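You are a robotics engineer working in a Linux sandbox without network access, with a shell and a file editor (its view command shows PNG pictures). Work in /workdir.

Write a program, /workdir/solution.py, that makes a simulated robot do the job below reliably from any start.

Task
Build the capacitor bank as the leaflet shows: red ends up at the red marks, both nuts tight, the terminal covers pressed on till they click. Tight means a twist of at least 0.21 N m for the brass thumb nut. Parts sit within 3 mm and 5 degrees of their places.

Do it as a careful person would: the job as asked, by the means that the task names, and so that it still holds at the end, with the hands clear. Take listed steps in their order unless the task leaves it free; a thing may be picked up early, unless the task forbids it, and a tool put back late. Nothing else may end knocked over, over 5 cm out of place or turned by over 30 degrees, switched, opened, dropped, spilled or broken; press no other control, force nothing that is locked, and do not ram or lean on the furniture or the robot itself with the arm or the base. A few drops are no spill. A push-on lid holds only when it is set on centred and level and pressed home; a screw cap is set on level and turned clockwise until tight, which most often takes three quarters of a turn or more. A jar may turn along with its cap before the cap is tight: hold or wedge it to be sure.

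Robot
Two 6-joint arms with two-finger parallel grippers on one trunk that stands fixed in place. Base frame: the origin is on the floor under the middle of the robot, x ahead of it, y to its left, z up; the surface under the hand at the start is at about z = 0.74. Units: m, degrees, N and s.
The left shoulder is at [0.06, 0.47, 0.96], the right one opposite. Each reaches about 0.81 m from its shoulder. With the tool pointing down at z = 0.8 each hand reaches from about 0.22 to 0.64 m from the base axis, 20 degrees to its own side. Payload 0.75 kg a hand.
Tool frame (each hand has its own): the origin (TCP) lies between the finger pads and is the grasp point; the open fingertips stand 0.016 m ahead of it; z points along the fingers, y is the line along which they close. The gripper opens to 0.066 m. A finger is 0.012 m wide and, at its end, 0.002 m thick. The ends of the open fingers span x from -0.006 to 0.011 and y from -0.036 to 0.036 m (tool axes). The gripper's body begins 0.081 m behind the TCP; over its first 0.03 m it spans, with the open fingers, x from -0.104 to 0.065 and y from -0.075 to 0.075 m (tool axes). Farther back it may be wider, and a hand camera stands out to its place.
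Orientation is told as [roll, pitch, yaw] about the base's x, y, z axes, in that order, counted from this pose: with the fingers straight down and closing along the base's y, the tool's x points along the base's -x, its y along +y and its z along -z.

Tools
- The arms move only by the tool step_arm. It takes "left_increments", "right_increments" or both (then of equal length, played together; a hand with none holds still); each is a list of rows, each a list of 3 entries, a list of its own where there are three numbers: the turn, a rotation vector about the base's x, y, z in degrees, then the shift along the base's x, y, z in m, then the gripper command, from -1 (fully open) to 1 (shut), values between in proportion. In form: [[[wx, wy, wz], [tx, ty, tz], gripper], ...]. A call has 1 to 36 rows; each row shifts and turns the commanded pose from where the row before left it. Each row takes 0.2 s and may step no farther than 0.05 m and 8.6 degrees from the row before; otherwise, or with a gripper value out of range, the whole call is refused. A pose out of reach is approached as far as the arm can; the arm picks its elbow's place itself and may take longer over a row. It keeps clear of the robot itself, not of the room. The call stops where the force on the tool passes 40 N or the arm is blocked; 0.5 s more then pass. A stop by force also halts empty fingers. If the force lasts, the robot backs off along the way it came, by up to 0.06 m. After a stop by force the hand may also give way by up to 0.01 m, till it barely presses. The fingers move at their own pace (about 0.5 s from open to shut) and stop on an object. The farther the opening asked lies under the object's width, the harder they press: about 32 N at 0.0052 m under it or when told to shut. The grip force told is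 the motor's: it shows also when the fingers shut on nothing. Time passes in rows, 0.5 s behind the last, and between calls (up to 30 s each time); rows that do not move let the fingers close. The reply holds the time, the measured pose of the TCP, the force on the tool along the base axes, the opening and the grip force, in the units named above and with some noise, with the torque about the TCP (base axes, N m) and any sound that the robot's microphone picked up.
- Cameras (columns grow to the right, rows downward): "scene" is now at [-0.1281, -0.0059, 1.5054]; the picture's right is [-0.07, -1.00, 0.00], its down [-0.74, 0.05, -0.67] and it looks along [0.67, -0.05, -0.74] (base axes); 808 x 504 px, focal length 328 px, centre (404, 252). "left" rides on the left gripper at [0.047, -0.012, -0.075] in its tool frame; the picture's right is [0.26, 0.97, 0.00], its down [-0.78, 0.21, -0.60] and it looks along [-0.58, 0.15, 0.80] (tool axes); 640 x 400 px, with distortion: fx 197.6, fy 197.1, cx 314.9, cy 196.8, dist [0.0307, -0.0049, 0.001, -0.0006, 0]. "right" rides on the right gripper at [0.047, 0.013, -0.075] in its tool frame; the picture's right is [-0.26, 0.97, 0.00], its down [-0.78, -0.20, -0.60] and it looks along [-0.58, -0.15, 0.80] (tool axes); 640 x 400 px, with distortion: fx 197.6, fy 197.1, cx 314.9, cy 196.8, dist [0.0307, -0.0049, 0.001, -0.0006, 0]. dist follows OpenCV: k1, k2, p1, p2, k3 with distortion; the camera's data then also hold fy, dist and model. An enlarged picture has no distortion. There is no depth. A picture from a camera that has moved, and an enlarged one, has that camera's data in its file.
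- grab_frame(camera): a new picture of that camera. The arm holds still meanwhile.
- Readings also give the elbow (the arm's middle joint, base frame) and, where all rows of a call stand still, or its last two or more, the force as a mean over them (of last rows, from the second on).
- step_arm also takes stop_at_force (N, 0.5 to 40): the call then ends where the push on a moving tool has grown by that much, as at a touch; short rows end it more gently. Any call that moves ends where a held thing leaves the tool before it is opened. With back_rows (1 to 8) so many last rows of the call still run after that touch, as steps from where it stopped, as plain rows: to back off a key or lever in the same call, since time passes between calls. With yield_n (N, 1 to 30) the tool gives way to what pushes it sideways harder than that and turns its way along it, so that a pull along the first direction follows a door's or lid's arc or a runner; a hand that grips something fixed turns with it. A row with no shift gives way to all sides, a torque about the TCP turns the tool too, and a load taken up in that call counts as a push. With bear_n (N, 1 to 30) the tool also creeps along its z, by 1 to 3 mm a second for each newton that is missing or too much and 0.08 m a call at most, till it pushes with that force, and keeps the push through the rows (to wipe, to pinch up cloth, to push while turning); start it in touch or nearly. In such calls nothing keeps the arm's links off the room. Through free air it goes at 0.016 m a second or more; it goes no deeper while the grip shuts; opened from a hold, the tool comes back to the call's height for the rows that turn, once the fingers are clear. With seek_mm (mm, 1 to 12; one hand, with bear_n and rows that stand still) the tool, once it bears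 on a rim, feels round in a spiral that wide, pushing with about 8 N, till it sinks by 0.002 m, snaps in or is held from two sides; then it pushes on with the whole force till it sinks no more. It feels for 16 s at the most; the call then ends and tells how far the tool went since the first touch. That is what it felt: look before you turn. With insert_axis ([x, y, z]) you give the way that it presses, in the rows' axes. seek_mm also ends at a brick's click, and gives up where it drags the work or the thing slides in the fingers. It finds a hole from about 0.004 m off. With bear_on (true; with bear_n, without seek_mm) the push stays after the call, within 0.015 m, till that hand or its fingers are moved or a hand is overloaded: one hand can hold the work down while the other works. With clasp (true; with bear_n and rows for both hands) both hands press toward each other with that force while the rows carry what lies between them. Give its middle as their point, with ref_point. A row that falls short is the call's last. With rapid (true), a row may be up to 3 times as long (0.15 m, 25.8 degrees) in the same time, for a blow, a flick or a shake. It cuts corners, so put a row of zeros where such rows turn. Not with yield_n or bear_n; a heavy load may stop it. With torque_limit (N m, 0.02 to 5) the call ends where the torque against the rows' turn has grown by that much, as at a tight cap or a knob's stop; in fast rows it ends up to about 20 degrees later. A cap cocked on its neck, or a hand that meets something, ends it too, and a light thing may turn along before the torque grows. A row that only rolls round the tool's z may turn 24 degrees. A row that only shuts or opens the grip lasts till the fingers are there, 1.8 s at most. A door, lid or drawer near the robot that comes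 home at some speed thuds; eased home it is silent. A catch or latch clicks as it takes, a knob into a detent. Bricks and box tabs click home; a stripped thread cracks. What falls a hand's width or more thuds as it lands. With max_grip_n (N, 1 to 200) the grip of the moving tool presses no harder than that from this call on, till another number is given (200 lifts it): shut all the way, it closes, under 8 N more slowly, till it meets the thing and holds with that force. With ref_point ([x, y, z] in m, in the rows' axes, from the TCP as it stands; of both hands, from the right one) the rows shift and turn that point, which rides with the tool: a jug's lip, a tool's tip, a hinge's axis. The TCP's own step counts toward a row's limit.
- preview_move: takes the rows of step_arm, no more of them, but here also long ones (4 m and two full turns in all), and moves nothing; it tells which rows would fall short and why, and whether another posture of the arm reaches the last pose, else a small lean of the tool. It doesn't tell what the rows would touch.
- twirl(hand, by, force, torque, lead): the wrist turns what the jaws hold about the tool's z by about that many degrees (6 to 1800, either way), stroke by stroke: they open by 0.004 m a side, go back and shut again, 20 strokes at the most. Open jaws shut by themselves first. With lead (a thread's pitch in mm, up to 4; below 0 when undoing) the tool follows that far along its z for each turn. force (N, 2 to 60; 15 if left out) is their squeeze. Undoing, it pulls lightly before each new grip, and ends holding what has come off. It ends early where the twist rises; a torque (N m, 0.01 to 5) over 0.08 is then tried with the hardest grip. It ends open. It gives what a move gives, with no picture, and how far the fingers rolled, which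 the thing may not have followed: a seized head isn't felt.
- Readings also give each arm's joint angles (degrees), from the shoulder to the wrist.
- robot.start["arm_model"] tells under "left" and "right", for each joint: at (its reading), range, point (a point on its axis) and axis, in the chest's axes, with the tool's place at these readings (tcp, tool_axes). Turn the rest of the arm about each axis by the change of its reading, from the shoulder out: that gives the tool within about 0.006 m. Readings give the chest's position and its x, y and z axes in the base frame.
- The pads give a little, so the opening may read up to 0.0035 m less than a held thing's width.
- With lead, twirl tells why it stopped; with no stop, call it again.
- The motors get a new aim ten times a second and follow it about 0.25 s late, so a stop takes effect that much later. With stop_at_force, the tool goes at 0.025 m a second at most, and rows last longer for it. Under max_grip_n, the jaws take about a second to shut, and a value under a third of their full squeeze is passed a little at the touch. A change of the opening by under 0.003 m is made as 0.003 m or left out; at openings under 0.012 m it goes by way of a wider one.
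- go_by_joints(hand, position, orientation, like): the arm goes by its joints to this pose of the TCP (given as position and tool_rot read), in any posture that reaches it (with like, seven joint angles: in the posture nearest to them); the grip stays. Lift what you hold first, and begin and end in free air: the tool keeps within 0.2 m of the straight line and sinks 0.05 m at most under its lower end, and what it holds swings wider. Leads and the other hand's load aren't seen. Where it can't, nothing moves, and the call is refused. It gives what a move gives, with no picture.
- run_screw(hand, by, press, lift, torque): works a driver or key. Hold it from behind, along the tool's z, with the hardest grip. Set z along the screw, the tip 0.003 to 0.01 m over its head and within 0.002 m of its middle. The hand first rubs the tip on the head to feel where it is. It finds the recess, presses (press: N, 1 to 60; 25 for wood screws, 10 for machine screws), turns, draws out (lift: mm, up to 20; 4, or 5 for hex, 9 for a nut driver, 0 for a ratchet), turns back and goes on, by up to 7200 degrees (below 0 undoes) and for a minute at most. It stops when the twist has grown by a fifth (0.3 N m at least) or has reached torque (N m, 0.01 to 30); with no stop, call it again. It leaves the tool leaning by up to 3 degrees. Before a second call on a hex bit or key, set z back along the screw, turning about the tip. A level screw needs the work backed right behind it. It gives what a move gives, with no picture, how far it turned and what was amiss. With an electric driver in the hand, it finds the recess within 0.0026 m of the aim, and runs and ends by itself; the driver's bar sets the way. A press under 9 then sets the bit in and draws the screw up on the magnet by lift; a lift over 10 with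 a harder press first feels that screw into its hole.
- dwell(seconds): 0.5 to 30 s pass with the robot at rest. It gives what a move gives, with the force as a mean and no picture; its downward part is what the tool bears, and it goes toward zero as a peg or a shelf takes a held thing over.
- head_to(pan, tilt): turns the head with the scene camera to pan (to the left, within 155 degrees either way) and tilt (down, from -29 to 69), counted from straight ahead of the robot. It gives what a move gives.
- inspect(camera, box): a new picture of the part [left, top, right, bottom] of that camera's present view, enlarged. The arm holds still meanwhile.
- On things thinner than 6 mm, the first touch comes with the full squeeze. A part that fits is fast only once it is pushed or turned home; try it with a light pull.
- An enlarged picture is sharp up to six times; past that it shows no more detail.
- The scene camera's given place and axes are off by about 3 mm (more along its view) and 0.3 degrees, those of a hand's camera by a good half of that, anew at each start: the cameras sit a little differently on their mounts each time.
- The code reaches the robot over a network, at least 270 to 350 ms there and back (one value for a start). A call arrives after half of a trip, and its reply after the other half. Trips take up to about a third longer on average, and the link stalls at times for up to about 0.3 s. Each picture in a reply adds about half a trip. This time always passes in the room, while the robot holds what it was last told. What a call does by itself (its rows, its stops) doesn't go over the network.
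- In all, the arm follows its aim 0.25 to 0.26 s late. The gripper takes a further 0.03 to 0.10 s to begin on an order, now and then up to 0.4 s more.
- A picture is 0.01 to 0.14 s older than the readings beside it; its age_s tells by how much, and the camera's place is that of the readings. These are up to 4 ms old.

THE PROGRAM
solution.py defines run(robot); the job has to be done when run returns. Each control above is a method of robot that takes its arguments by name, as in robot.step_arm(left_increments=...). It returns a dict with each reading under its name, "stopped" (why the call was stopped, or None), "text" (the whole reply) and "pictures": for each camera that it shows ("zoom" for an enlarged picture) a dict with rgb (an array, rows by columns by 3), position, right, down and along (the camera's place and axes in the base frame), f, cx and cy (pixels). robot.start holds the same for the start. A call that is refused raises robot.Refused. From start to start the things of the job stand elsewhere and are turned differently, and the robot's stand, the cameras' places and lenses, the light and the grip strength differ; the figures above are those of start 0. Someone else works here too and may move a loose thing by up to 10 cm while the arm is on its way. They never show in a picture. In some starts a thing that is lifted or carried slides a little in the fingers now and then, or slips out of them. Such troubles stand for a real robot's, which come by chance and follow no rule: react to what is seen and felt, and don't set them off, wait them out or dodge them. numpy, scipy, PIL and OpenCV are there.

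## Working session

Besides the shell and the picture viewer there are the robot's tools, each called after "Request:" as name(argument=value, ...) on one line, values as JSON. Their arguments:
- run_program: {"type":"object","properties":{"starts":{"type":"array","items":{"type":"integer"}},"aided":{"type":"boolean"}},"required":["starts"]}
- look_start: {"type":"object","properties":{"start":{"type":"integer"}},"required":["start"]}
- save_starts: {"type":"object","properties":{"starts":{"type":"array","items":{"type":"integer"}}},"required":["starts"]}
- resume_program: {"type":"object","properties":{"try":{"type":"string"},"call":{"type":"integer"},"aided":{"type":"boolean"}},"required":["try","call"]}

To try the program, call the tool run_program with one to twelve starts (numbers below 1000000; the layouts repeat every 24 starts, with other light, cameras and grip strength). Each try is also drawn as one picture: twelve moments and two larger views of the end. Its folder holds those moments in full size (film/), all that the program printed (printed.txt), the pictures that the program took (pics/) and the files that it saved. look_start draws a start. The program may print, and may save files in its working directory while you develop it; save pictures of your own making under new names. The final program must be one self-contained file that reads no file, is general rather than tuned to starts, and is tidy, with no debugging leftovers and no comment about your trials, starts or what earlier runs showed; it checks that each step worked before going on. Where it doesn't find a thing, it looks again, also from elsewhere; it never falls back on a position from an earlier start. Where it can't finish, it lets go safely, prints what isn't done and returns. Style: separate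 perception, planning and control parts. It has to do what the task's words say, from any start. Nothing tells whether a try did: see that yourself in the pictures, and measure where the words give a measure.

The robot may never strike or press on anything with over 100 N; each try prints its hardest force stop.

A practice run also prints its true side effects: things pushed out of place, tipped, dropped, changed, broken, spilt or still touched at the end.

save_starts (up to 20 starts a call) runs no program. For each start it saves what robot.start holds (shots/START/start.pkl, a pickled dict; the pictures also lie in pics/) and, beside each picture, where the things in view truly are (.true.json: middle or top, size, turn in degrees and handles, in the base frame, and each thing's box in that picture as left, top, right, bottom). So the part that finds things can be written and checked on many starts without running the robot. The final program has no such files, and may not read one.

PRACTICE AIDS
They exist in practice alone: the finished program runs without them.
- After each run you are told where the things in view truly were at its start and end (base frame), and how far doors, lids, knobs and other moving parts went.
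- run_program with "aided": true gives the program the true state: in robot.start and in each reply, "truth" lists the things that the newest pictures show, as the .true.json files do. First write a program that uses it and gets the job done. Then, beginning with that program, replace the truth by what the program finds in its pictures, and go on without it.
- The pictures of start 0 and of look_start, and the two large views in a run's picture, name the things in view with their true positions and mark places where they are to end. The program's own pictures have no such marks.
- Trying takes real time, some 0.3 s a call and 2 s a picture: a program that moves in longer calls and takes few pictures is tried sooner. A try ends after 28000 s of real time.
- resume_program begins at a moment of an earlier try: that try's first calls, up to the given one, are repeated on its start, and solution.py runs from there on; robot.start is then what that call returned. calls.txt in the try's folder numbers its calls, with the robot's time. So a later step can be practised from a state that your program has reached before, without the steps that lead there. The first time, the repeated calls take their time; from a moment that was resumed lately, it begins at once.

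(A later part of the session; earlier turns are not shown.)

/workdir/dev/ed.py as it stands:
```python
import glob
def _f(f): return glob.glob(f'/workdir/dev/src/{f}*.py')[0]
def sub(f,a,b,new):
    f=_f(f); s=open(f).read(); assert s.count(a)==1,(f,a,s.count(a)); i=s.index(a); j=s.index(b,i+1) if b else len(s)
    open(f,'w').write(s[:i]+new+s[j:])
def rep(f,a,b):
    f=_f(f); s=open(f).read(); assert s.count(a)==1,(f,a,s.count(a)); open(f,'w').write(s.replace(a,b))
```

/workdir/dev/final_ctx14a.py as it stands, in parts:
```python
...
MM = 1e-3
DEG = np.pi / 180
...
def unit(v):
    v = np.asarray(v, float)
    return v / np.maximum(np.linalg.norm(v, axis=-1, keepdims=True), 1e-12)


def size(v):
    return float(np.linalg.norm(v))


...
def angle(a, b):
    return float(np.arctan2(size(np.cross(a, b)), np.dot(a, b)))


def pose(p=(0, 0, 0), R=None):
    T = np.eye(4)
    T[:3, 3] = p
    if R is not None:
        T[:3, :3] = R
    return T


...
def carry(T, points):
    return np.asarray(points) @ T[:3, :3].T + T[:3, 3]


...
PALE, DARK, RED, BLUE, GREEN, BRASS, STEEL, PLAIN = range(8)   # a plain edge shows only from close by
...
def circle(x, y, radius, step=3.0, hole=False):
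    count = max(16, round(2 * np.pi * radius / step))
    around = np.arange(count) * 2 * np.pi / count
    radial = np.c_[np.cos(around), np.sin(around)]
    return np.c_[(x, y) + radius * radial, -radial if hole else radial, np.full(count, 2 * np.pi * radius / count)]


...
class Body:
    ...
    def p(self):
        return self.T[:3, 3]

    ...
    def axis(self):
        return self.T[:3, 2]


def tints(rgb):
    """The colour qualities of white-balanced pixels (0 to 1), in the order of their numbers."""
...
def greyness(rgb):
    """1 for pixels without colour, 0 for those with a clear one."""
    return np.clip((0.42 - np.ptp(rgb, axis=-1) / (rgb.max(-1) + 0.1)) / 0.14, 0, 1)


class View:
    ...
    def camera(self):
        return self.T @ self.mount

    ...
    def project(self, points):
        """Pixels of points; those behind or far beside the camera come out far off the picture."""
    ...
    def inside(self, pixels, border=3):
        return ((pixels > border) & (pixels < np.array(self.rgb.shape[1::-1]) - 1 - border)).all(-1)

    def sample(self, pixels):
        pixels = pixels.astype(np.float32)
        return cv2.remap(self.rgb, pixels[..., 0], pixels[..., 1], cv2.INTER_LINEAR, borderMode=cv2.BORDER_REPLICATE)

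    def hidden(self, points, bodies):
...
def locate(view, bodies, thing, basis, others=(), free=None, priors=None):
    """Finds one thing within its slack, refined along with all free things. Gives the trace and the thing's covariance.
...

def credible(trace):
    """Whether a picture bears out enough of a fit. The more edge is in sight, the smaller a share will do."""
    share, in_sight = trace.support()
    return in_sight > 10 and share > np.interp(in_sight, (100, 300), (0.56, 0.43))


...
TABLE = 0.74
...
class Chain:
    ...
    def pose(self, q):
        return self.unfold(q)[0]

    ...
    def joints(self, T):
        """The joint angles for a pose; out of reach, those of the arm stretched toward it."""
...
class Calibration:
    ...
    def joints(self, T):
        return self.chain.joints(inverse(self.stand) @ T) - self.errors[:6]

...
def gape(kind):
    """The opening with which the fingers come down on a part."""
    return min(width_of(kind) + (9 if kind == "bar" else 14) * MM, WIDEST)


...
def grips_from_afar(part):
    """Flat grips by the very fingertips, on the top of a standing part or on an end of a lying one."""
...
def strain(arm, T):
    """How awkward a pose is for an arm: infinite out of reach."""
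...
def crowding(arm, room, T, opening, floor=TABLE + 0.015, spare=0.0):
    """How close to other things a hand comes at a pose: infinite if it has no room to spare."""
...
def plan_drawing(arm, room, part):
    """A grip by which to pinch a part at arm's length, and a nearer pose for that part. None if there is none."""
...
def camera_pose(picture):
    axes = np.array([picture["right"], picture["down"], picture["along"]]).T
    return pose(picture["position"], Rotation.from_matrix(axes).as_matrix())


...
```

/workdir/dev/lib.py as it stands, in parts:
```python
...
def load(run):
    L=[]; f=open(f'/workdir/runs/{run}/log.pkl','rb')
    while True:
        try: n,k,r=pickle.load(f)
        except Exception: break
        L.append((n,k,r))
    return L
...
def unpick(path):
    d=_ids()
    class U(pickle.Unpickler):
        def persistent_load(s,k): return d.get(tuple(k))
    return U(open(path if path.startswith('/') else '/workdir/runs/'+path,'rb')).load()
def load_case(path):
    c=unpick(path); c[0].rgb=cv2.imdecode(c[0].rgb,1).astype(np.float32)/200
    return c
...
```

```bash
cd /workdir/dev; cat lib.py; sed -n 330,345p src/50_grips.py; cat src/45_room.py; grep -n "===== white terminal" ../runs/051_*/notes.txt; ls exp*.py | tr '\n' ' '; grep -l "draw" exp*.py *.py | sort -u | tr '\n' ' '
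```

```text
# loads the current sources plus offline tools
import glob,pickle,json,sys,time
sys.path.insert(0,'/workdir/dev')
for _f in sorted(glob.glob('/workdir/dev/src/*.py')): exec(compile(open(_f).read(),_f,'exec'))
exec(open('/workdir/dev/tools.py').read())
def load(run):
    L=[]; f=open(f'/workdir/runs/{run}/log.pkl','rb')
    while True:
        try: n,k,r=pickle.load(f)
        except Exception: break
        L.append((n,k,r))
    return L
def pic(r,c=None):
    p=r['pictures']; p=dict(p[c] if c else next(iter(p.values())))
    if p['rgb'].ndim<3: p['rgb']=cv2.imdecode(p['rgb'],1)
    return p
def tw(t): return np.round(np.r_[t[:3]*1e3,t[3:]/DEG],1)

def _ids():
    d={('shape',k):v for k,v in SHAPES.items()}; d.update({('f',k):v for k,v in FINGERS.items()})
    d.update({('g',k):v for k,v in globals().items() if isinstance(v,(type,Shape)) and k[0].isupper()}); d['robot',0]=None
    return d
def unpick(path):
    d=_ids()
    class U(pickle.Unpickler):
        def persistent_load(s,k): return d.get(tuple(k))
    return U(open(path if path.startswith('/') else '/workdir/runs/'+path,'rb')).load()
def load_case(path):
    c=unpick(path); c[0].rgb=cv2.imdecode(c[0].rgb,1).astype(np.float32)/200
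    return c
def note(*a): pass
def overlay(*a): pass
def case(*a): pass
              for short, inward, spin in itertools.product((0, 1), (0, 25, 50), (0, -15, 15, -30, 30))]
    _, twist = cheapest(twists, blocked)
    return (None, None) if twist is None else (grip, nudged(part.T, twist))


def next_aim(landings, doubt=0.9 * MM, catch=1.0 * MM):
    """Where to aim beside a guide's believed place, given the offsets at which a part has caught on its rim."""
    spots = level_grid(3 * MM, 0.25 * MM)

    def slips_in(offset):
        return 0.9 * np.exp(-0.5 * (np.linalg.norm(spots - offset, axis=1) / catch) ** 3)

    belief = 1 / (1 + (np.linalg.norm(spots, axis=1) / doubt) ** 2 / 4) ** 3
    for landing in landings:
        belief *= 1 - slips_in(landing)
    return max(spots, key=lambda spot: belief @ slips_in(spot))
# ======================================================================================
# Planning: keeping clear of things
# ======================================================================================

def hand_bodies(T, opening):
    return [Body(HAND, T)] + [Body(FINGERS[side], T @ pose(Y * side * opening / 2)) for side in FINGERS]


def arm_bodies(calibration, q, opening):
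    """The hand, its fingers, the forearm and the upper arm."""
    _, elbow, wrist, _ = calibration.chain.unfold(q + calibration.errors[:6])
    ends = carry(calibration.stand, [wrist, elbow, calibration.chain.shoulder])
    limbs = [Body(LIMB, pose(a, swing(Z, b - a))) for a, b in zip(ends, ends[1:])]
    return hand_bodies(calibration.pose(q), opening) + limbs


class Room:
    """The things that a moving arm has to keep clear of."""

    FAR = 0.05

    def __init__(self, bodies, walls):
        self.cloud = np.vstack([np.zeros((0, 3))] + [carry(body.T, body.shape.probes) for body in bodies])
        self.walls = walls

    def clearance(self, movers, floor=TABLE):
        least = self.FAR
        for mover in movers:
            low, high = mover.shape.bounds
            local = carry(inverse(mover.T), self.cloud)
            local = local[((local > low - least) & (local < high + least)).all(1)]
            probes = carry(mover.T, mover.shape.probes)
            least = min(least, probes[:, 2].min() - floor, mover.shape.distance(local).min(initial=least),
                        *(wall.shape.distance(carry(inverse(wall.T), probes)).min() for wall in self.walls))
        return least


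def plan_route(calibration, room, movers, start, goal):
    """Postures from start to goal that keep the bodies movers(q) clear. The lowest way that does, or None."""
    ends = [calibration.pose(q) for q in (start, goal)]
    tight = [room.clearance(movers(q), TABLE + 0.015) for q in (start, goal)]
    if tight[1] < 0:
        return None

    def raised(T, bend, lift):
        back = (calibration.chain.shoulder - T[:3, 3]) * (1, 1, 0)
        for pull in (0, 0.1, 0.2, 0.35, 0.6, 1.0):
            q = calibration.joints(shifted(T, lift * Z + unit(back) * min(lift * pull, max(size(back) - 0.25, 0))))
            if calibration.chain.ease(q) > -6 * DEG and q[4] < calibration.chain.HIGH[4] and q[2] > min(bend, 55 * DEG):
                return q

    def margin(way):
        least = 1.0
        for a, b in zip(way, way[1:]):
            for share in np.linspace(0, 1, int(np.abs(b - a).max() / 0.05) + 2)[1:]:
                q = a + share * (b - a)
                gone = [size(twist_between(calibration.pose(q), T) * np.repeat([1, 0.1], 3)) for T in ends]
                needed = min(0.022, *(gap - 0.004 + 0.25 * distance for gap, distance in zip(tight, gone)))
                least = min(least, room.clearance(movers(q), TABLE + 0.015) - needed)
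                if least < best[0]:
                    return least
        return least

    best = -0.012, None
    for lifts in sorted(itertools.product((0, 0.03, 0.06, 0.1, 0.15, 0.21), repeat=2), key=sum):
        way = [start] + [raised(T, q[2], lift) for T, q, lift in zip(ends, (start, goal), lifts) if lift] + [goal]
        spare = -1 if any(q is None for q in way) else margin(way)
        if spare > best[0]:
            best = spare, way[1:]
        if spare >= 0:
            break
    return best[1]
../runs/051_start100/notes.txt:613:[619] ===== white terminal t=1017 real=1313
../runs/051_start102/notes.txt:723:[722] ===== white terminal t=1170 real=1555
../runs/051_start103/notes.txt:675:[678] ===== white terminal t=1113 real=1482
../runs/051_start104/notes.txt:639:[644] ===== white terminal t=1096 real=1492
../runs/051_start106/notes.txt:692:[693] ===== white terminal t=1152 real=1542
../runs/051_start112/notes.txt:696:[700] ===== white terminal t=1149 real=1516
../runs/051_start116/notes.txt:665:[669] ===== white terminal t=1121 real=1516
../runs/051_start118/notes.txt:638:[644] ===== white terminal t=1087 real=1471
../runs/051_start119/notes.txt:623:[635] ===== white terminal t=1129 real=1488
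../runs/051_start97/notes.txt:690:[699] ===== white terminal t=1223 real=1597
../runs/051_start98/notes.txt:643:[656] ===== white terminal t=1124 real=1483
../runs/051_start99/notes.txt:653:[665] ===== white terminal t=1118 real=1434
exp1.py exp10.py exp11.py exp12.py exp13.py exp14.py exp15.py exp16.py exp17.py exp18.py exp19.py exp2.py exp20.py exp3.py exp4.py exp43.py exp45.py exp46.py exp47.py exp49.py exp5.py exp6.py exp7.py exp8.py exp9.py cal0.py cal1.py cal2.py final_ctx12a.py final_ctx12b.py final_ctx13a.py final_ctx14a.py t_find.py tools.py 
```

```bash
cd /workdir/dev; sed -n 470,672p ../runs/052_start137/calls.txt | awk '{printf "%s %s %s | ", $1,$2,$4} NR%6==0{print ""}' | tail -22; ls ../runs/052_start137/pics | tail -70 | tr '\n' ' '; grep -h "  draw" ../runs/*/notes.txt | cut -c1-220 | tail -20
```

```text
542 961.0 grab_frame | 543 961.9 inspect | 544 963.8 step_arm | 545 964.1 inspect | 546 965.6 step_arm | 547 966.8 step_arm | 
548 967.9 step_arm | 549 969.1 step_arm | 550 970.2 step_arm | 551 971.8 step_arm | 552 974.3 step_arm | 553 974.6 inspect | 
554 981.4 step_arm | 555 981.7 grab_frame | 556 982.4 inspect | 557 983.9 step_arm | 558 984.2 grab_frame | 559 985.0 inspect | 
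560 986.4 step_arm | 561 987.7 step_arm | 562 988.9 step_arm | 563 990.0 step_arm | 564 991.0 step_arm | 565 991.3 inspect | 
566 992.0 grab_frame | 567 992.7 inspect | 568 994.6 step_arm | 569 996.6 step_arm | 570 999.1 step_arm | 571 999.4 inspect | 
572 1000.0 grab_frame | 573 1000.8 inspect | 574 1006.3 step_arm | 575 1006.7 grab_frame | 576 1007.3 inspect | 577 1009.2 step_arm | 
578 1009.5 inspect | 579 1011.0 step_arm | 580 1012.2 step_arm | 581 1013.3 step_arm | 582 1014.9 step_arm | 583 1017.4 step_arm | 
584 1017.9 inspect | 585 1024.2 step_arm | 586 1024.5 grab_frame | 587 1025.4 inspect | 588 1026.8 step_arm | 589 1027.2 grab_frame | 
590 1028.0 inspect | 591 1029.8 step_arm | 592 1030.8 step_arm | 593 1032.1 step_arm | 594 1033.1 step_arm | 595 1035.2 step_arm | 
596 1037.5 step_arm | 597 1038.5 step_arm | 598 1039.5 step_arm | 599 1040.6 step_arm | 600 1040.9 inspect | 601 1041.5 grab_frame | 
602 1042.4 inspect | 603 1044.2 step_arm | 604 1046.1 step_arm | 605 1048.5 step_arm | 606 1049.1 inspect | 607 1049.7 grab_frame | 
608 1050.4 inspect | 609 1055.2 step_arm | 610 1055.5 grab_frame | 611 1056.1 inspect | 612 1058.0 step_arm | 613 1058.3 inspect | 
614 1060.0 step_arm | 615 1061.3 step_arm | 616 1062.3 step_arm | 617 1063.5 step_arm | 618 1065.2 step_arm | 619 1067.0 step_arm | 
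620 1067.4 inspect | 621 1073.0 step_arm | 622 1073.4 grab_frame | 623 1074.1 inspect | 624 1075.8 step_arm | 625 1076.2 grab_frame | 
626 1077.0 inspect | 627 1078.8 step_arm | 628 1080.1 step_arm | 629 1081.1 step_arm | 630 1082.2 step_arm | 631 1083.3 step_arm | 
632 1084.4 step_arm | 633 1085.4 step_arm | 634 1086.5 step_arm | 635 1086.8 inspect | 636 1087.4 grab_frame | 637 1088.2 inspect | 
638 1090.2 step_arm | 639 1092.6 step_arm | 640 1095.1 step_arm | 641 1095.4 inspect | 642 1096.0 grab_frame | 643 1096.8 inspect | 
644 1104.5 step_arm | 645 1104.8 grab_frame | 646 1105.4 inspect | 647 1107.1 step_arm | 648 1109.3 step_arm | 649 1111.2 step_arm | 
650 1113.4 step_arm | 651 1118.3 step_arm | 652 1119.4 go_by_joints | 653 1121.2 step_arm | 654 1122.3 go_by_joints | 655 1122.6 grab_frame | 
656 1123.2 inspect | 657 1123.7 inspect | 658 1124.2 inspect | 659 1124.7 inspect | 660 1125.2 inspect | 661 1125.8 inspect | 
662 1129.7 step_arm | 663 1132.1 step_arm | 664 1134.6 step_arm | 665 1136.9 step_arm | 666 1138.7 step_arm | 667 1139.8 go_by_joints | 
668 1141.6 step_arm | 669 1142.7 go_by_joints | 670 1143.0 grab_frame | 671 1143.5 inspect | 672 1144.0 inspect | 704_scene.json 704_scene.png 705_zoom.json 705_zoom.png 706_zoom.json 706_zoom.png 707_zoom.json 707_zoom.png 708_zoom.json 708_zoom.png 709_zoom.json 709_zoom.png 710_zoom.json 710_zoom.png 719_scene.json 719_scene.png 720_zoom.json 720_zoom.png 721_zoom.json 721_zoom.png 722_zoom.json 722_zoom.png 723_zoom.json 723_zoom.png 724_zoom.json 724_zoom.png 725_zoom.json 725_zoom.png 734_scene.json 734_scene.png 735_zoom.json 735_zoom.png 736_zoom.json 736_zoom.png 737_zoom.json 737_zoom.png 738_zoom.json 738_zoom.png 739_zoom.json 739_zoom.png 740_zoom.json 740_zoom.png 749_scene.json 749_scene.png 750_zoom.json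 750_zoom.png 751_zoom.json 751_zoom.png 752_zoom.json 752_zoom.png 753_zoom.json 753_zoom.png 754_zoom.json 754_zoom.png 755_zoom.json 755_zoom.png 764_scene.json 764_scene.png 765_zoom.json 765_zoom.png 766_zoom.json 766_zoom.png 767_zoom.json 767_zoom.png 768_zoom.json 768_zoom.png 769_zoom.json 769_zoom.png 770_zoom.json 770_zoom.png [652]   draw 6.1000000000000005 [ 11.2  -1.3 -11.2] [-1.9  0.8 -6.7  0.2  0.5  0.1] [  2.03  68.9   44.83  40.63  17.1  -48.33]
[653]   draw 6.3 [ 20.6   0.3 -12.3] [-1.2  0.9 -3.6 -0.2  0.3  0. ] [ -0.45  58.51  66.29  81.64  19.59 -96.4 ]
[654]   draw 6.3 [ 17.8   0.4 -11.3] [-0.   1.2 -1.8 -0.3  0.1 -0.1] [  -3.24   51.94   80.34   94.13   27.51 -116.72]
[655]   draw 6.3 [-15.2   1.    8.6] [-0.   0.6  0.  -0.   0.2 -0.1] [  -3.38   52.57   80.07   94.72   27.84 -117.26]
[656]   draw 6.3 [-14.5   1.   10.9] [ 2.5  0.4  4.1  0.1 -0.1 -0.2] [  -3.38   52.94   79.44   94.91   27.86 -117.36]
```

```bash
cd /workdir/dev; cat > t_far.py <<'EOF'
from lib import *
np.set_printoptions(precision=3,suppress=True,linewidth=200)
_,B=unpick('051_start104/state_644.pkl')
arm=B.rig.right; arm.aside=-1; B.rig.left.aside=1
part=next(p for p in B.loose if p.kind=='white terminal')
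print(B.holder.p,[(p.kind,p.p) for p in B.loose])
for x,y in [(0.76,-0.463),(0.78,-0.463),(0.79,-0.463),(0.804,-0.463),(0.82,-0.463),(0.83,-0.463)]:
    part.T=pose((x,y,0.74))
    room=B.room(without=part)
    opts=[(strain(arm,T),T) for T in grips_from_afar(part)]
    ok=[(c,crowding(arm,room,T,gape(part.kind),TABLE+4*MM),T) for c,T in opts if c<np.inf]
    g,goal=plan_drawing(arm,room,part)
    print(x,y,round(size(carry(part.T,Z*0.028)-arm.chain.shoulder),3),'reachable',len(ok),'free',sum(o[1]<np.inf for o in ok),'plan',goal is not None and goal[:3,3])
    for c,cr,T in sorted(ok,key=lambda o:o[0])[:4]: print('    ',round(c,1),round(cr,1),round(angle(T[:3,2],-Z)/DEG),(arm.calibration.joints(T)/DEG).round())
EOF
python3 t_far.py; grep -l "  draw" ../runs/*/notes.txt
```

```text
[ 0.471 -0.127  0.754] [('bar', array([ 0.644, -0.114,  0.76 ])), ('white terminal', array([ 0.658, -0.461,  0.74 ])), ('nut', array([ 0.488, -0.436,  0.74 ])), ('nut', array([ 0.345, -0.419,  0.74 ])), ('red cover', array([ 0.441, -0.409,  0.74 ])), ('black cover', array([ 0.398, -0.47 ,  0.74 ]))]
0.76 -0.463 0.726 reachable 54 free 45 plan [ 0.66  -0.464  0.74 ]
     0.5 0.0 40 [ -2.  62.  52.  21.  29. -36.]
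     0.5 0.0 40 [  5.  62.  52. -27.  30.  35.]
     0.7 0.0 40 [ 1. 60. 55. -4. 24.  0.]
     0.8 inf 55 [-8. 63. 57. 70. 31. 85.]
0.78 -0.463 0.745 reachable 34 free 22 plan [ 0.68  -0.464  0.74 ]
     1.6 0.0 45 [ 1. 63. 51. -4. 20.  1.]
     1.8 0.0 50 [ -3.  63.  54.  43.  19. -57.]
     1.8 0.0 50 [  6.  64.  53. -49.  21.  56.]
     2.1 0.1 55 [  6.  63.  58. -73.  17.  80.]
0.79 -0.463 0.755 reachable 18 free 14 plan [ 0.69  -0.464  0.74 ]
     3.3 0.1 55 [ -3.  65.  53.  60.  16. -74.]
     3.4 0.1 55 [  6.  66.  53. -66.  18.  72.]
     3.5 inf 55 [ -3.  65.  53.  60.  16. 106.]
     3.5 inf 60 [-4. 65. 57. 90. 16. 76.]
0.804 -0.463 0.768 reachable 9 free 5 plan [ 0.704 -0.464  0.74 ]
     7.6 1.8 60 [ -4.  69.  50.  77.  16. -90.]
     7.6 inf 60 [-4. 69. 50. 77. 16. 90.]
     8.2 1.8 60 [  6.  69.  49. -80.  18.  86.]
     8.3 inf 60 [  6.  69.  49. -80.  18. -94.]
0.82 -0.463 0.784 reachable 0 free 0 plan False
0.83 -0.463 0.793 reachable 0 free 0 plan False
../runs/043_start41/notes.txt
```

```bash
cd /workdir/dev; python3 - <<'EOF'
import glob,json,cv2,numpy as np,pickle
def holder_zooms(d):
    out=[]
    for j in sorted(glob.glob(d+'/pics/*_zoom.json'),key=lambda p:int(p.split('/')[-1].split('_')[0])):
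        c=json.load(open(j))
        pos=c.get('position') or c.get('camera',{}).get('position')
        if pos and pos[2]>1.4: out.append((j[:-5]+'.png',c))
    return out
rows=[]
for s in (120,125,129,131,132,133,134,135,138,139,141):
    z=holder_zooms(f'/workdir/runs/052_start{s}')
    im=cv2.imread(z[-1][0]); h,w=im.shape[:2]
    im=cv2.resize(im[int(h*.18):int(h*.82)],(640,256)); cv2.putText(im,str(s),(5,22),0,0.8,(0,255,255),2); rows.append(im)
rows.append(rows[0]*0)
cv2.imwrite('/tmp/ends.jpg',np.vstack([np.hstack(rows[k:k+3]) for k in range(0,12,3)]),[1,92])
st=pickle.load(open(sorted(glob.glob('/workdir/shots/*/start.pkl'))[0],'rb'))
print([j['range'] for j in st['arm_model']['right']['joints']] if 'joints' in st['arm_model']['right'] else st['arm_model']['right'])
EOF
```

```text
{'at': [23.83, 4.6, 0.0, 86.24, 0.04, 89.81, 23.64], 'range': [[-175.0, 175.0], [-104.0, 70.0], [0.0, 0.0], [2.0, 178.0], [-175.0, 175.0], [-105.0, 126.0], [-175.0, 175.0]], 'point': [[0.06, -0.47, -0.0481], [0.06, -0.47, 0.0], [0.06, -0.47, 0.0], [0.1363, -0.4363, 0.2943], [0.3193, -0.3555, 0.2913], [0.4107, -0.3151, 0.2898], [0.4096, -0.3155, 0.1851]], 'axis': [[0.0, 0.0, 1.0], [-0.404, 0.9148, 0.0], [0.0, 0.0, 0.0], [-0.404, 0.9148, 0.0], [0.9147, 0.4039, -0.0147], [-0.404, 0.9148, 0.0007], [-0.0106, -0.0039, -0.9999]], 'slides': [False, False, False, False, False, False, False], 'tcp': [0.4087, -0.3159, 0.0901], 'tool_axes': [[-0.9999, -0.0025, 0.0099], [-0.0025, 1.0, -0.0039], [-0.0098, -0.0039, -0.9999]]}
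```

View /tmp/ends.jpg

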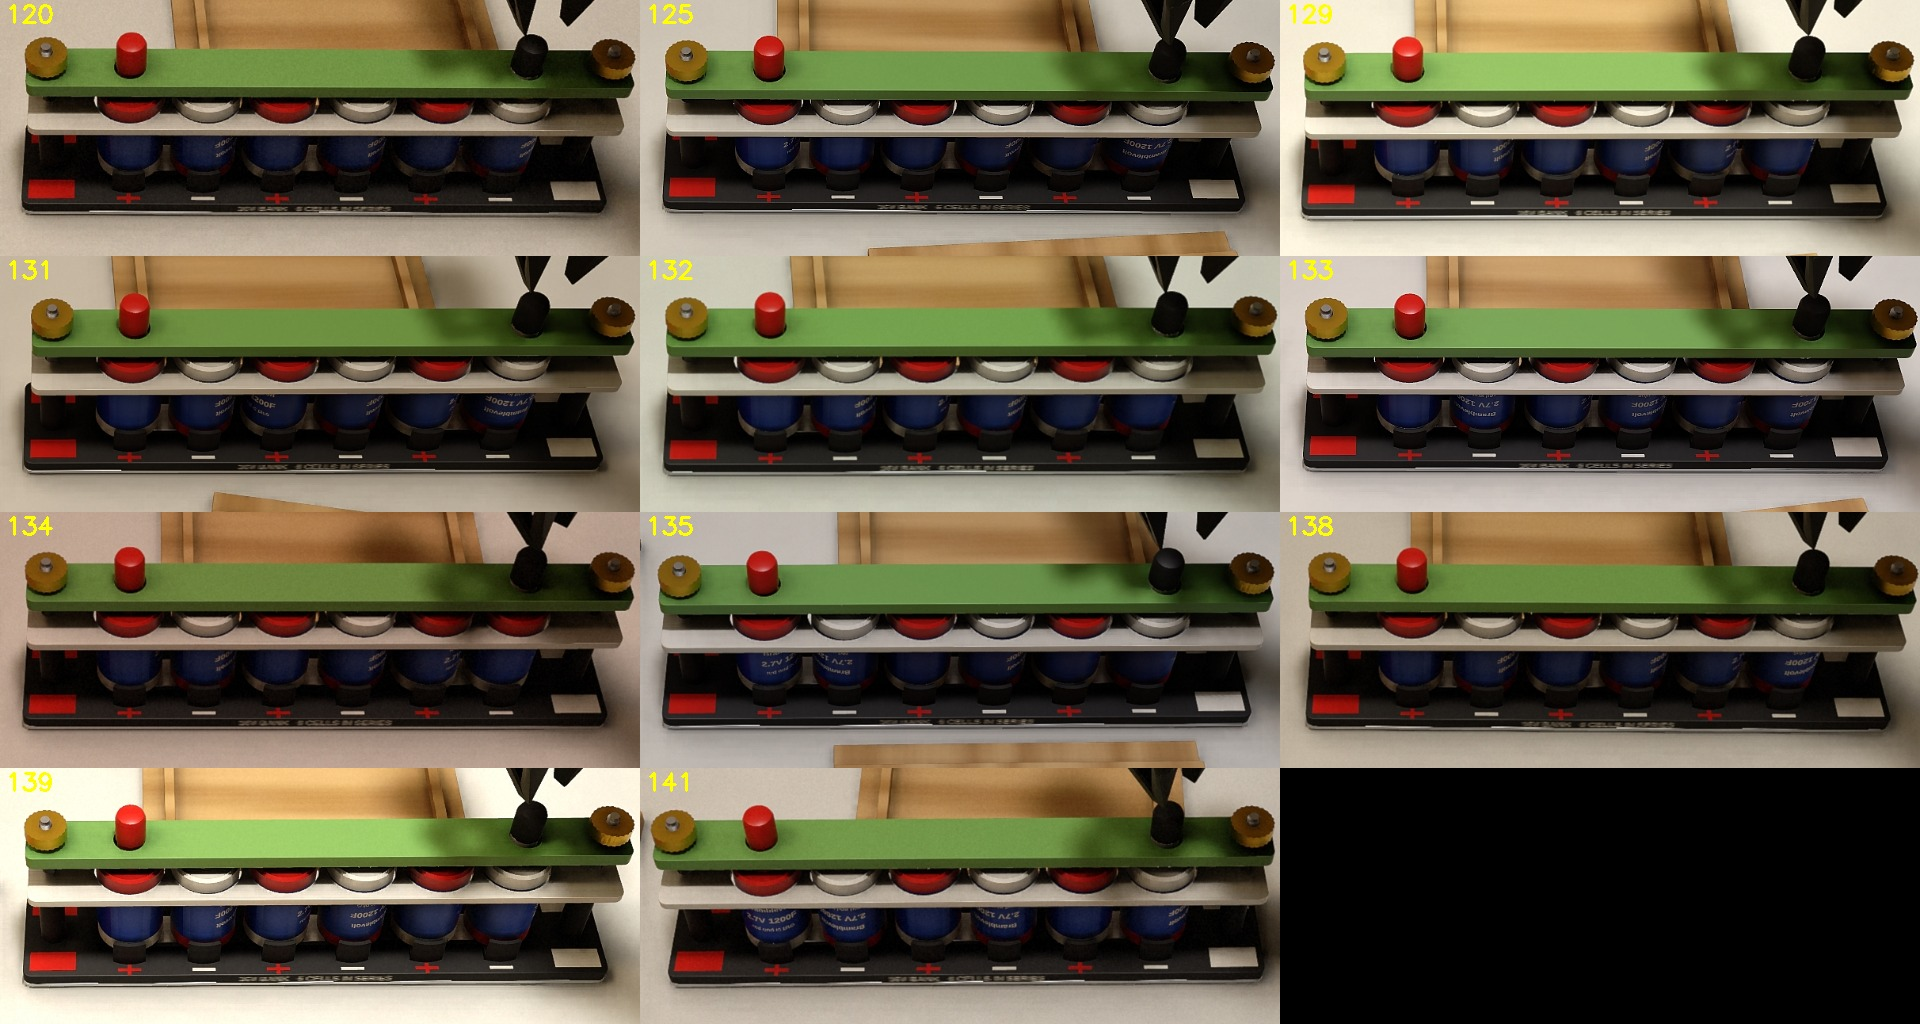

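```bash
cd /workdir/dev; cat > ends.py <<'EOF'
# contact sheet of the last scene close-up of each try of some runs: ends.py OUT RUN...
import glob,json,cv2,numpy as np,sys
def holder_zooms(d):
    out=[]
    for j in sorted(glob.glob(d+'/pics/*_zoom.json'),key=lambda p:int(p.split('/')[-1].split('_')[0])):
        c=json.load(open(j))
        if c['position'][2]>1.4: out.append(j[:-5]+'.png')
    return out
rows=[]
for r in sys.argv[2:]:
  for d in sorted(glob.glob(f'/workdir/runs/{r}_start*'),key=lambda d:int(d.split('start')[1])):
    z=holder_zooms(d)
    if not z: continue
    im=cv2.imread(z[-1]); h,w=im.shape[:2]
    im=cv2.resize(im[int(h*.18):int(h*.82)],(480,192),interpolation=cv2.INTER_AREA); cv2.putText(im,d.split('/')[-1],(5,18),0,0.6,(0,255,255),2); rows.append(im)
while len(rows)%4: rows.append(rows[0]*0)
cv2.imwrite(sys.argv[1],np.vstack([np.hstack(rows[k:k+4]) for k in range(0,len(rows),4)]),[1,92])
EOF
python3 ends.py /tmp/ends2.jpg 044 051; ls ../runs/052_start134/film; grep -n -v -E "step_arm$|inspect$|grab_frame$" ../runs/052_start134/calls.txt | head -40
```

```text
00_0s.png
01_93s.png
02_155s.png
03_250s.png
04_353s.png
05_550s.png
06_754s.png
07_1095s.png
08_1284s.png
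09_1580s.png
10_1844s.png
11_2180s.png
2:2 5.0 s go_by_joints
4:4 10.1 s go_by_joints
5:5 11.5 s head_to
1171:1171 1919.9 s go_by_joints
1173:1173 1927.6 s go_by_joints
```

View /tmp/ends2.jpg

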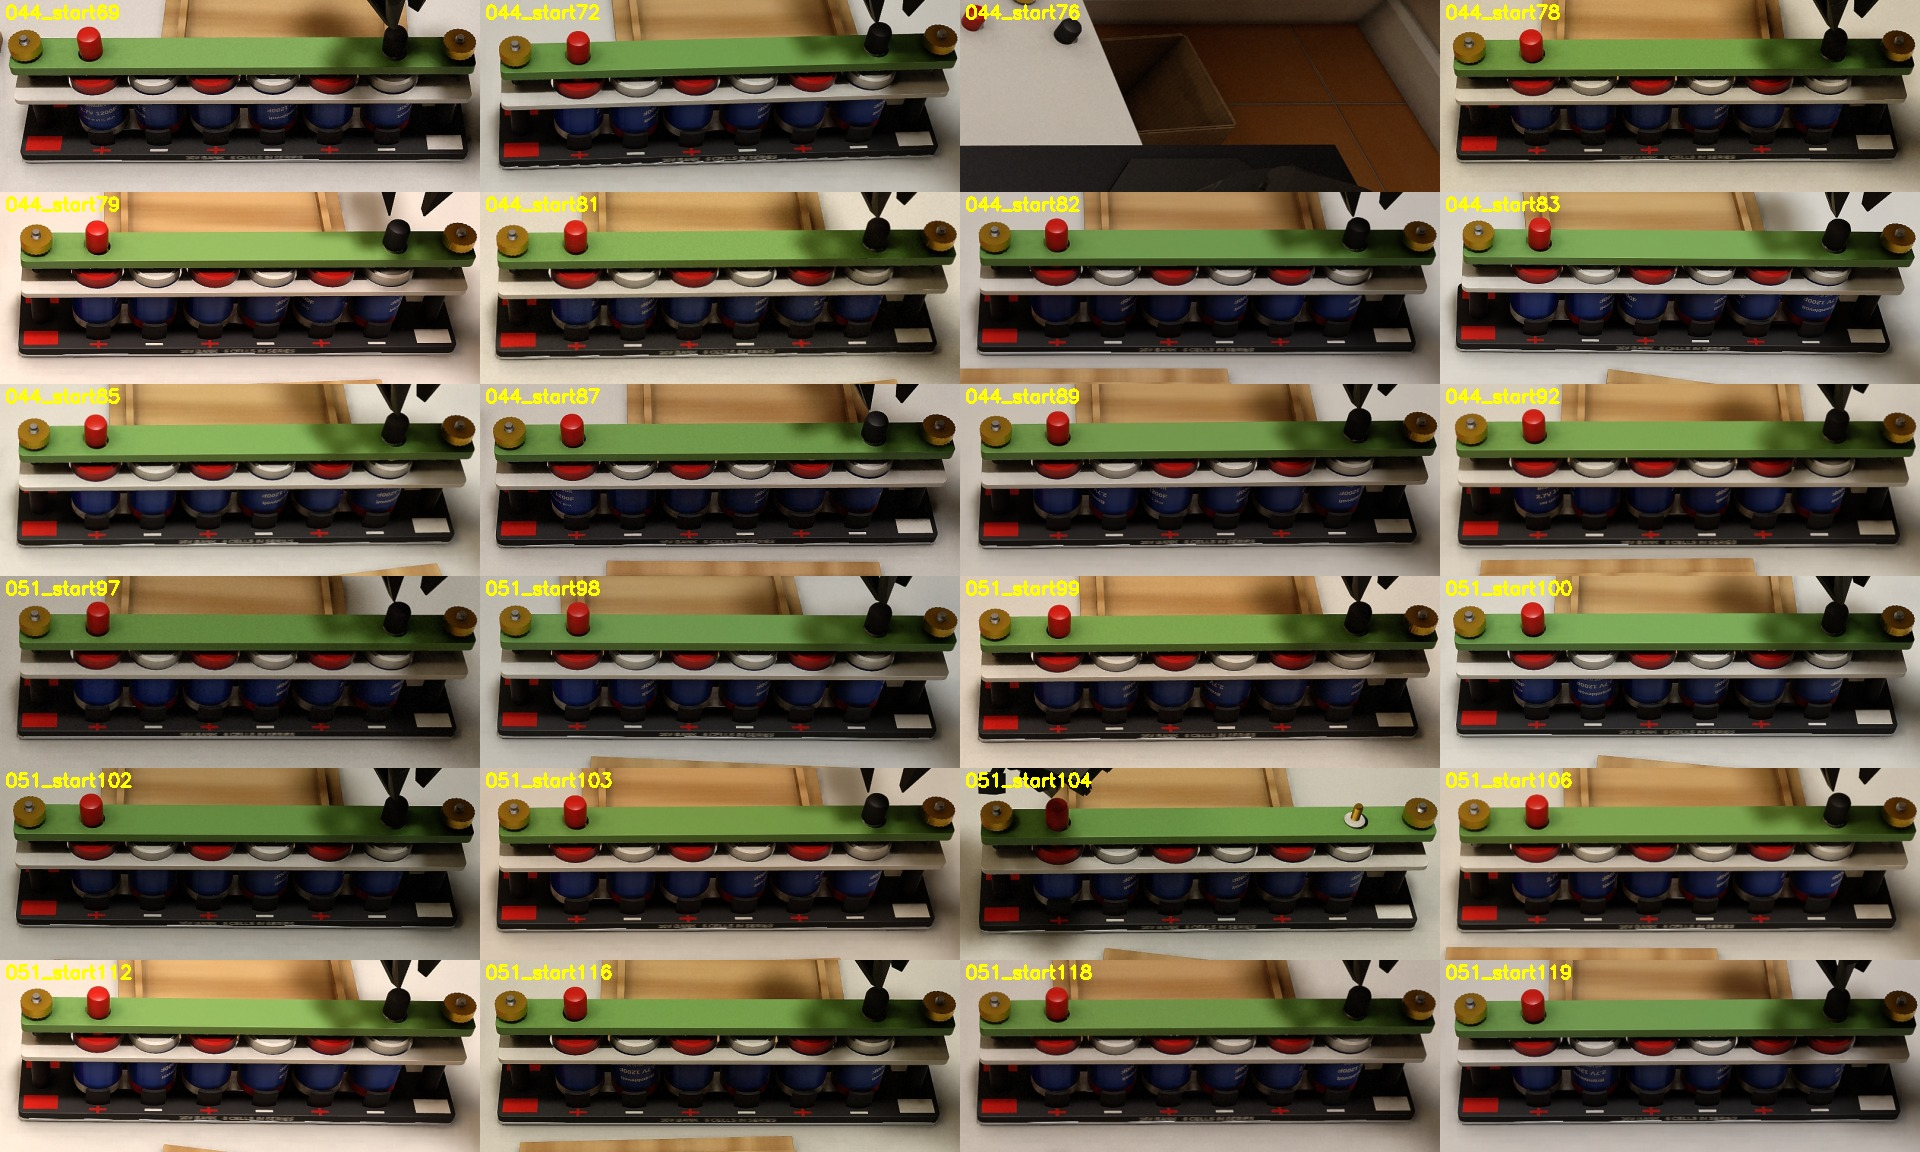

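```bash
cd /workdir/dev; head -16 ../runs/051_start119/notes.txt | cut -c1-170; awk '/===== cell 6/{f=1} /===== spacer/{f=0} f' ../runs/051_start119/notes.txt | cut -c1-170 | grep -v -E "  (down|line|sink|again)"; ls ../runs/051_start119/o00*survey*; grep -n "cell" ../runs/051_start119/printed.txt | head -3
```

```text
[0] ===== finding the parts t=0 real=0
[1] travel right 1 [-0.1  0.1 -2.7 -0.4  0.2 -0.1] q [-35.45 -25.95 111.9   -0.44  93.98 -35.38]
[3] travel left 1 [-0.8 -1.2 -2.8  0.3  0.3  0.1] q [  8.76 -33.49 117.02   0.34  96.72   8.7 ]
[12] holder [0.95] 1 [ 0.43 -0.08  0.76]
[12] bar [0.97] 1 [ 0.6  -0.08  0.76]
[12] spacer [0.99] 1 [ 0.52 -0.08  0.76]
[12] cell [0.8  0.75 0.7 ] 49 [0.31 0.09 0.76]
[12] cell [0.75 0.7  0.7 ] 49 [0.58 0.21 0.76]
[12] cell [0.7  0.7  0.66] 49 [0.42 0.28 0.79]
[12] cell [0.75 0.7  0.66] 49 [0.5  0.28 0.79]
[12] cell [0.7  0.66 0.66] 49 [0.69 0.25 0.76]
[12] cell [0.66 0.66 0.65] 49 [0.34 0.21 0.79]
[12] link [0.95 0.93 0.9 ] 6 [ 0.3  -0.21  0.76]
[12] link [0.93 0.9  0.88] 6 [ 0.3  -0.16  0.76]
[12] link [0.9  0.88 0.88] 6 [ 0.3  -0.11  0.76]
[12] link [0.88 0.88 0.14] 6 [ 0.31 -0.    0.76]
[406] ===== cell 6 t=744 real=954
[406] take 17.65352352888469 left [0.69 0.25 0.76]
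[407] travel right 1 [-0.   0.2  0.2  0.1  0.3  0.5] q [-37.13 -26.18 111.69   1.39  95.48 -35.61]
[408] travel left 1 [-0.5 -0.  -0.4  0.1  0.1  0.1] q [-16.43  51.97  57.48 -17.2   44.11  43.86]
[409] bearings left 0.00 0 [0. 0. 0. 0. 0. 0.] sd [4.2 4.5 4.3 0.7 0.9 0.7]
[409]   NO BEARINGS
[410] sight left cell 0.80 385 [ 2.1  0.2  0.5 -0.2 -0.2 -0.2] sd [0.  0.  0.  0.4 0.5 0. ]
[412] sight left cell 0.86 383 [ 0.   0.1  0.2 -0.  -0.   0. ] sd [0.  0.  0.  0.4 0.5 0. ]
[416] grasp cell 45.0 [ 5.6 -2.2  0.4] [ 1.9  0.2  0.9 -0.2 -1.4  0.4]
[418] sight left cell 0.93 362 [-0.8  0.1 -0.8  0.1  0.1 -0.5] sd [0.  0.  0.  0.4 0.5 0. ]
[419] travel left 3 [ 0.6  0.5 -1.3  0.2 -0.1  0.2] q [-63.01  33.28  80.21 -12.78  36.79  34.18]
[420] travel right 2 [ 0.5 -1.1 -0.5  0.   0.2 -0.2] q [ 19.07  33.49 137.8  111.2   87.13  99.91]
[421] sight left cell 0.93 357 [ 0.3  0.2 -1.9  2.6  0.   0.9] sd [0.  0.  0.  0.  0.6 0. ]
[423] sight right cell 0.90 352 [ 0.1  1.9  1.2  0.6 -0.   0.4] sd [0.  0.1 0.  0.  0.  0. ]
[425] sight right cell 0.86 359 [-0.3  0.  -1.1 -0.  -0.   0. ] sd [0. 0. 0. 0. 0. 0.]
[429] grasp cell 45.3 [-6.4 -6.7  1.8] [ 0.8 -0.1 -0.3 -0.3  0.2 -0.4]
[430] passed [ 1.3  4.1 -9.3  3.4  0.2  1.2] [-0.6  1.8 -6.3  0.5  0.4  0.3] [-0.8 -0.4 -0.5] [-1.3 -2.4  0.5]
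[432] sight right cell 0.93 370 [ 0.2 -0.2  0.   0.   0.  -0.4] sd [0.  0.  0.  0.  0.6 0.1]
[433] travel left 1 [ 0.4 -0.8  1.  -0.  -0.5 -0.4] q [  8.43 -33.96 116.61   0.38  97.1    6.67]
[435] travel right 3 [-1.8 -2.  -2.2  0.   0.3  0.2] q [54.76 27.75 98.32 50.64 29.64 17.92]
[436] travel left 1 [ 1.4 -0.7  1.4 -0.2 -0.5  0.1] q [-41.63  11.49 123.51 -80.63  35.79 -67.19]
[437] sight right cell 0.87 372 [ 0.   0.   0.   0.  -0.1 -0.1] sd [0.  0.  0.  0.  0.4 0.5]
[439] sight left cell 0.94 155 [ 1.9 -1.3  0.  -0.2 -0.1 -0.1] sd [0.  0.1 0.2 0.1 0.  0. ]
[441] sight left cell 0.89 139 [-0.1  0.2 -0.4 -0.1  0.   0. ] sd [0.  0.1 0.2 0.1 0.  0. ]
[445] grasp cell 45.3 [1.  1.6 0.2] [-0.2 -0.5  0.5  0.3 -0.6  0.3]
[446] passed [ 0.8 -4.9 -5.5 -0.4 -0.6 -0. ] [-1.8 -3.6 -6.8 -0.8  0.5  0.1] [-6.1 -7.8  1. ] [ 1.9 -0.4  1.3]
[448] sight left cell 0.86 288 [ 0.5  0.5 -1.  -0.2 -0.1 -0.1] sd [0.  0.  0.1 0.  0.4 0.5]
[449] travel right 1 [-0.2  0.2  0.6  0.2 -0.  -0.1] q [-37.4  -26.34 111.73   1.65  95.4  -35.27]
[450] travel left 2 [-0.6  0.3 -4.   0.3 -0.1 -0.2] q [-51.91  39.01  80.16 -60.27  33.88  81.03]
[451] travel right 1 [ 1.3  1.4  2.9  0.1 -0.3  0.1] q [ 32.11   7.69 109.94  47.13  48.8    6.85]
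[452] sight left cell 0.85 296 [ 0.1 -0.   0.  -0.1  0.1  0.1] sd [0.  0.1 0.  0.  0.4 0.5]
[454] sight right cell 0.81 347 [-1.   1.  -0.3  0.1  0.1  0.1] sd [0.  0.1 0.1 0.  0.1 0. ]
[456] sight right cell 0.84 355 [ 0.1 -0.  -0.5 -0.1  0.2  0.1] sd [0. 0. 0. 0. 0. 0.]
[460] grasp cell 45.3 [-0.1 -1.4  3.1] [ 0.7  0.1 -0.5  0.8 -0.2  0.1]
[461] passed [-0.1  0.3 -5.6  1.  -0.  -0.2] [ 0.  -1.6 -3.9  0.1 -0.2 -0.4] [-7.8  7.9  1.3] [-2.  -2.4  2.2]
[463] sight right cell 0.89 373 [ 0.1 -0.7  0.6 -0.3 -0.1 -0.1] sd [0.  0.  0.  0.  0.4 0.5]
[464] travel left 1 [-0.7  0.3 -0.2 -0.1 -0.1 -0.1] q [  8.88 -33.89 116.8    0.32  97.25   6.82]
[465] travel right 2 [-1.1  1.4 -1.5  0.2  0.3 -0. ] q [ 34.07  25.48  93.95   2.31  61.91 -24.73]
[466] bearings right 0.89 288 [ 0.2 -0.5  0.1  0.1  0.1 -0. ] sd [0.1 0.1 0.2 0.1 0.1 0.1]
[467] sight right cell 0.90 378 [ 0.  -0.1  0.1 -0.1 -0.1  0. ] sd [0.  0.  0.  0.  0.  0.6]
[469] bearings right 0.87 319 [-0.1  0.2  0.4 -0.1 -0.  -0. ] sd [0.1 0.1 0.1 0.1 0.1 0.1]
[470] sight right cell 0.91 377 [ 0.   0.1 -0.6  0.2  0.1  0. ] sd [0.  0.  0.  0.  0.  0.6]
[471] aim [0. 0. 0.]
[478]   tracked 1.7 [  0.94 337.25] [-0.1 -0.   0.   0.  -0.  -0. ] [425.   -77.92 754.02]
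[479] bearings right 0.86 357 [-0.5  0.1  0.4 -0.2 -0.2  0. ] sd [0.1 0.  0.1 0.  0.  0.1]
[480] sight right cell 0.88 369 [-0.  -0.   0.1 -0.  -0.  -0. ] sd [0.  0.  0.  0.  0.  0.6]
[480] held at [1.3 0.6 0.5 0.3 0.5 0. ] landing [-0.11  0.13  0.  ]
[484]   tracked 1.7 [  0.95 389.6 ] [-0.  0.  0. -0.  0. -0.] [425.07 -77.94 754.02]
[485] bearings right 0.87 572 [ 0.3 -0.1 -0.9  0.1  0.2  0. ] sd [0.1 0.1 0.2 0.1 0.1 0.1]
[486] sight right cell 0.91 368 [ 0.1  0.3 -0.   0.  -0.3  1.4] sd [0.  0.  0.1 0.  0.  1.3]
[486] seated at [0.78 1.11 0.11] 0.1
../runs/051_start119/o0012_survey.jpg
```

```bash
cd /workdir/dev; cat > /tmp/e14b.py <<'EOF'
from ed import *
rep('20', '''def credible(trace):''', '''def way_round(view, cell, others):
    """How the colours of a cell's ends bear out its believed way round: from 1 (fully) to -1 (it is reversed)."""
    out = np.c_[circle(0, 0, 23)[:, 2:4], np.zeros(48)]
    spots = [(radius * out + Z * z * end, normal + 0 * out, np.full(48, end)) for end in (1, -1)
             for radius, z, normal in ((23, 29, out), (23, 33, out), (15.5, 38, Z * end), (18.5, 38, Z * end))]
    points, normals, ends = (np.concatenate(column) for column in zip(*spots))
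    points, normals = carry(cell.T, points * MM), normals @ cell.T[:3, :3].T
    pixels, facing = view.project(points), (normals * unit(view.camera[:3, 3] - points)).sum(1)
    shown = (facing > 0.25) & view.inside(pixels) & ~view.hidden(points + MM * normals, [cell, *others])
    colours = view.sample(pixels[None])[0]
    red, white = tints(colours)[:, RED] > 0.25, (greyness(colours) > 0.5) & (colours.min(1) > 0.12)
    weights = facing * shown
    return float(weights @ (ends * (1.0 * red - white)) / (weights.sum() + 3))


def credible(trace):''')
EOF
PYTHONPATH=. python3 /tmp/e14b.py
cat > t_way.py <<'EOF'
from lib import *
import re,os
from multiprocessing import Pool
def one(d):
    notes=open(d+'/notes.txt').read(); out=[]
    for f in sorted(glob.glob(d+'/c*_cell.pkl')):
        n=int(f.split('/')[-1][1:5])
        view,part,basis,others=load_case(f)
        tr,_=locate(view,[part],part,basis,others)
        if not credible(tr): continue
        out.append((d.split('/')[-1],n,way_round(view,part,[o for o in others if o is not part]),view.camera[2,3]>1.4,part.p[2],part.axis[2]))
    return out
if __name__=='__main__':
    ds=[d for r in sys.argv[1:] for d in sorted(glob.glob(f'/workdir/runs/{r}_start*')) if os.path.exists(d+'/notes.txt')]
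    R=[r for o in Pool(8).map(one,ds) for r in o]
    pickle.dump(R,open('/tmp/way.pkl','wb'))
    v=np.array([r[2] for r in R]); print(len(v),np.histogram(v,np.arange(-1,1.01,0.1))[0])
    for r in sorted(R,key=lambda r:r[2])[:60]: print(r[0],r[1],round(r[2],2),'scene' if r[3] else 'hand',round(r[4],3),round(r[5],2))
EOF
nproc; ls ../runs/04*/notes.txt | cut -d/ -f3 | cut -d_ -f1 | uniq -c; time python3 t_way.py 051
```

```text
2
      8 040
      1 041
      8 042
      1 043
      1 045
      1 046
      1 047
      1 048
      1 049
828 [  8   7   2   0   0   0   1   1   0   0   2   1   1   6   7   7  28 124 151 482]
051_start119 486 -0.97 hand 0.799 -1.0
051_start119 454 -0.97 hand 0.876 -0.76
051_start119 456 -0.96 hand 0.875 -0.76
051_start119 423 -0.94 hand 0.874 -0.06
051_start119 463 -0.93 hand 0.874 -0.76
051_start119 421 -0.93 hand 0.873 -0.05
051_start119 448 -0.92 hand 0.843 0.77
051_start119 470 -0.91 hand 0.817 -1.0
051_start119 439 -0.9 hand 0.845 0.77
051_start119 467 -0.88 hand 0.83 -1.0
051_start119 441 -0.88 hand 0.844 0.77
051_start119 480 -0.88 hand 0.8 -1.0
051_start119 418 -0.84 hand 0.796 0.0
051_start119 412 -0.81 hand 0.764 0.0
051_start119 410 -0.81 hand 0.763 -0.0
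051_start119 437 -0.76 hand 0.845 0.77
051_start119 452 -0.74 hand 0.876 -0.76
051_start119 425 -0.36 hand 0.873 -0.06
051_start119 432 -0.22 hand 0.872 -0.06
051_start104 452 0.03 hand 0.872 0.02
051_start104 459 0.05 hand 0.871 0.02
051_start119 199 0.19 hand 0.909 -0.02
051_start116 237 0.28 hand 0.875 -0.01
051_start104 450 0.3 hand 0.873 0.02
051_start99 226 0.32 hand 0.795 0.01
051_start99 433 0.33 hand 0.793 -0.01
051_start99 181 0.37 hand 0.916 -0.01
051_start102 423 0.37 hand 0.875 0.01
051_start102 430 0.37 hand 0.874 0.01
051_start118 348 0.41 hand 0.844 -0.77
051_start102 278 0.43 hand 0.913 -0.0
051_start116 317 0.43 hand 0.876 -0.01
051_start104 188 0.44 hand 0.914 -0.01
051_start118 180 0.46 hand 0.913 -0.01
051_start104 360 0.47 hand 0.842 -0.76
051_start116 233 0.49 hand 0.842 -0.76
051_start116 328 0.5 hand 0.875 -0.01
051_start104 247 0.5 hand 0.84 -0.43
051_start119 192 0.51 hand 0.91 -0.02
051_start99 339 0.52 hand 0.844 -0.77
051_start118 452 0.54 hand 0.844 -0.77
051_start118 250 0.54 hand 0.84 -0.76
051_start103 208 0.59 hand 0.915 -0.01
051_start103 376 0.61 hand 0.843 -0.76
051_start100 348 0.62 hand 0.84 -0.73
051_start99 229 0.62 hand 0.845 -0.41
051_start104 377 0.62 hand 0.798 -1.0
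051_start104 236 0.63 hand 0.842 -0.41
051_start104 240 0.63 hand 0.841 -0.41
051_start119 324 0.64 hand 0.874 -0.41
051_start118 341 0.65 hand 0.844 -0.76
051_start119 216 0.65 hand 0.799 1.0
051_start119 188 0.65 hand 0.913 -0.01
051_start103 392 0.66 hand 0.799 -1.0
051_start104 367 0.66 hand 0.818 -1.0
051_start97 375 0.66 hand 0.798 -1.0
051_start97 363 0.66 hand 0.828 -1.0
051_start99 240 0.66 hand 0.846 -0.42
051_start104 364 0.67 hand 0.83 -1.0
051_start97 195 0.67 hand 0.914 -0.01
real	1m9.548s
user	2m16.283s
sys	0m1.104s
```

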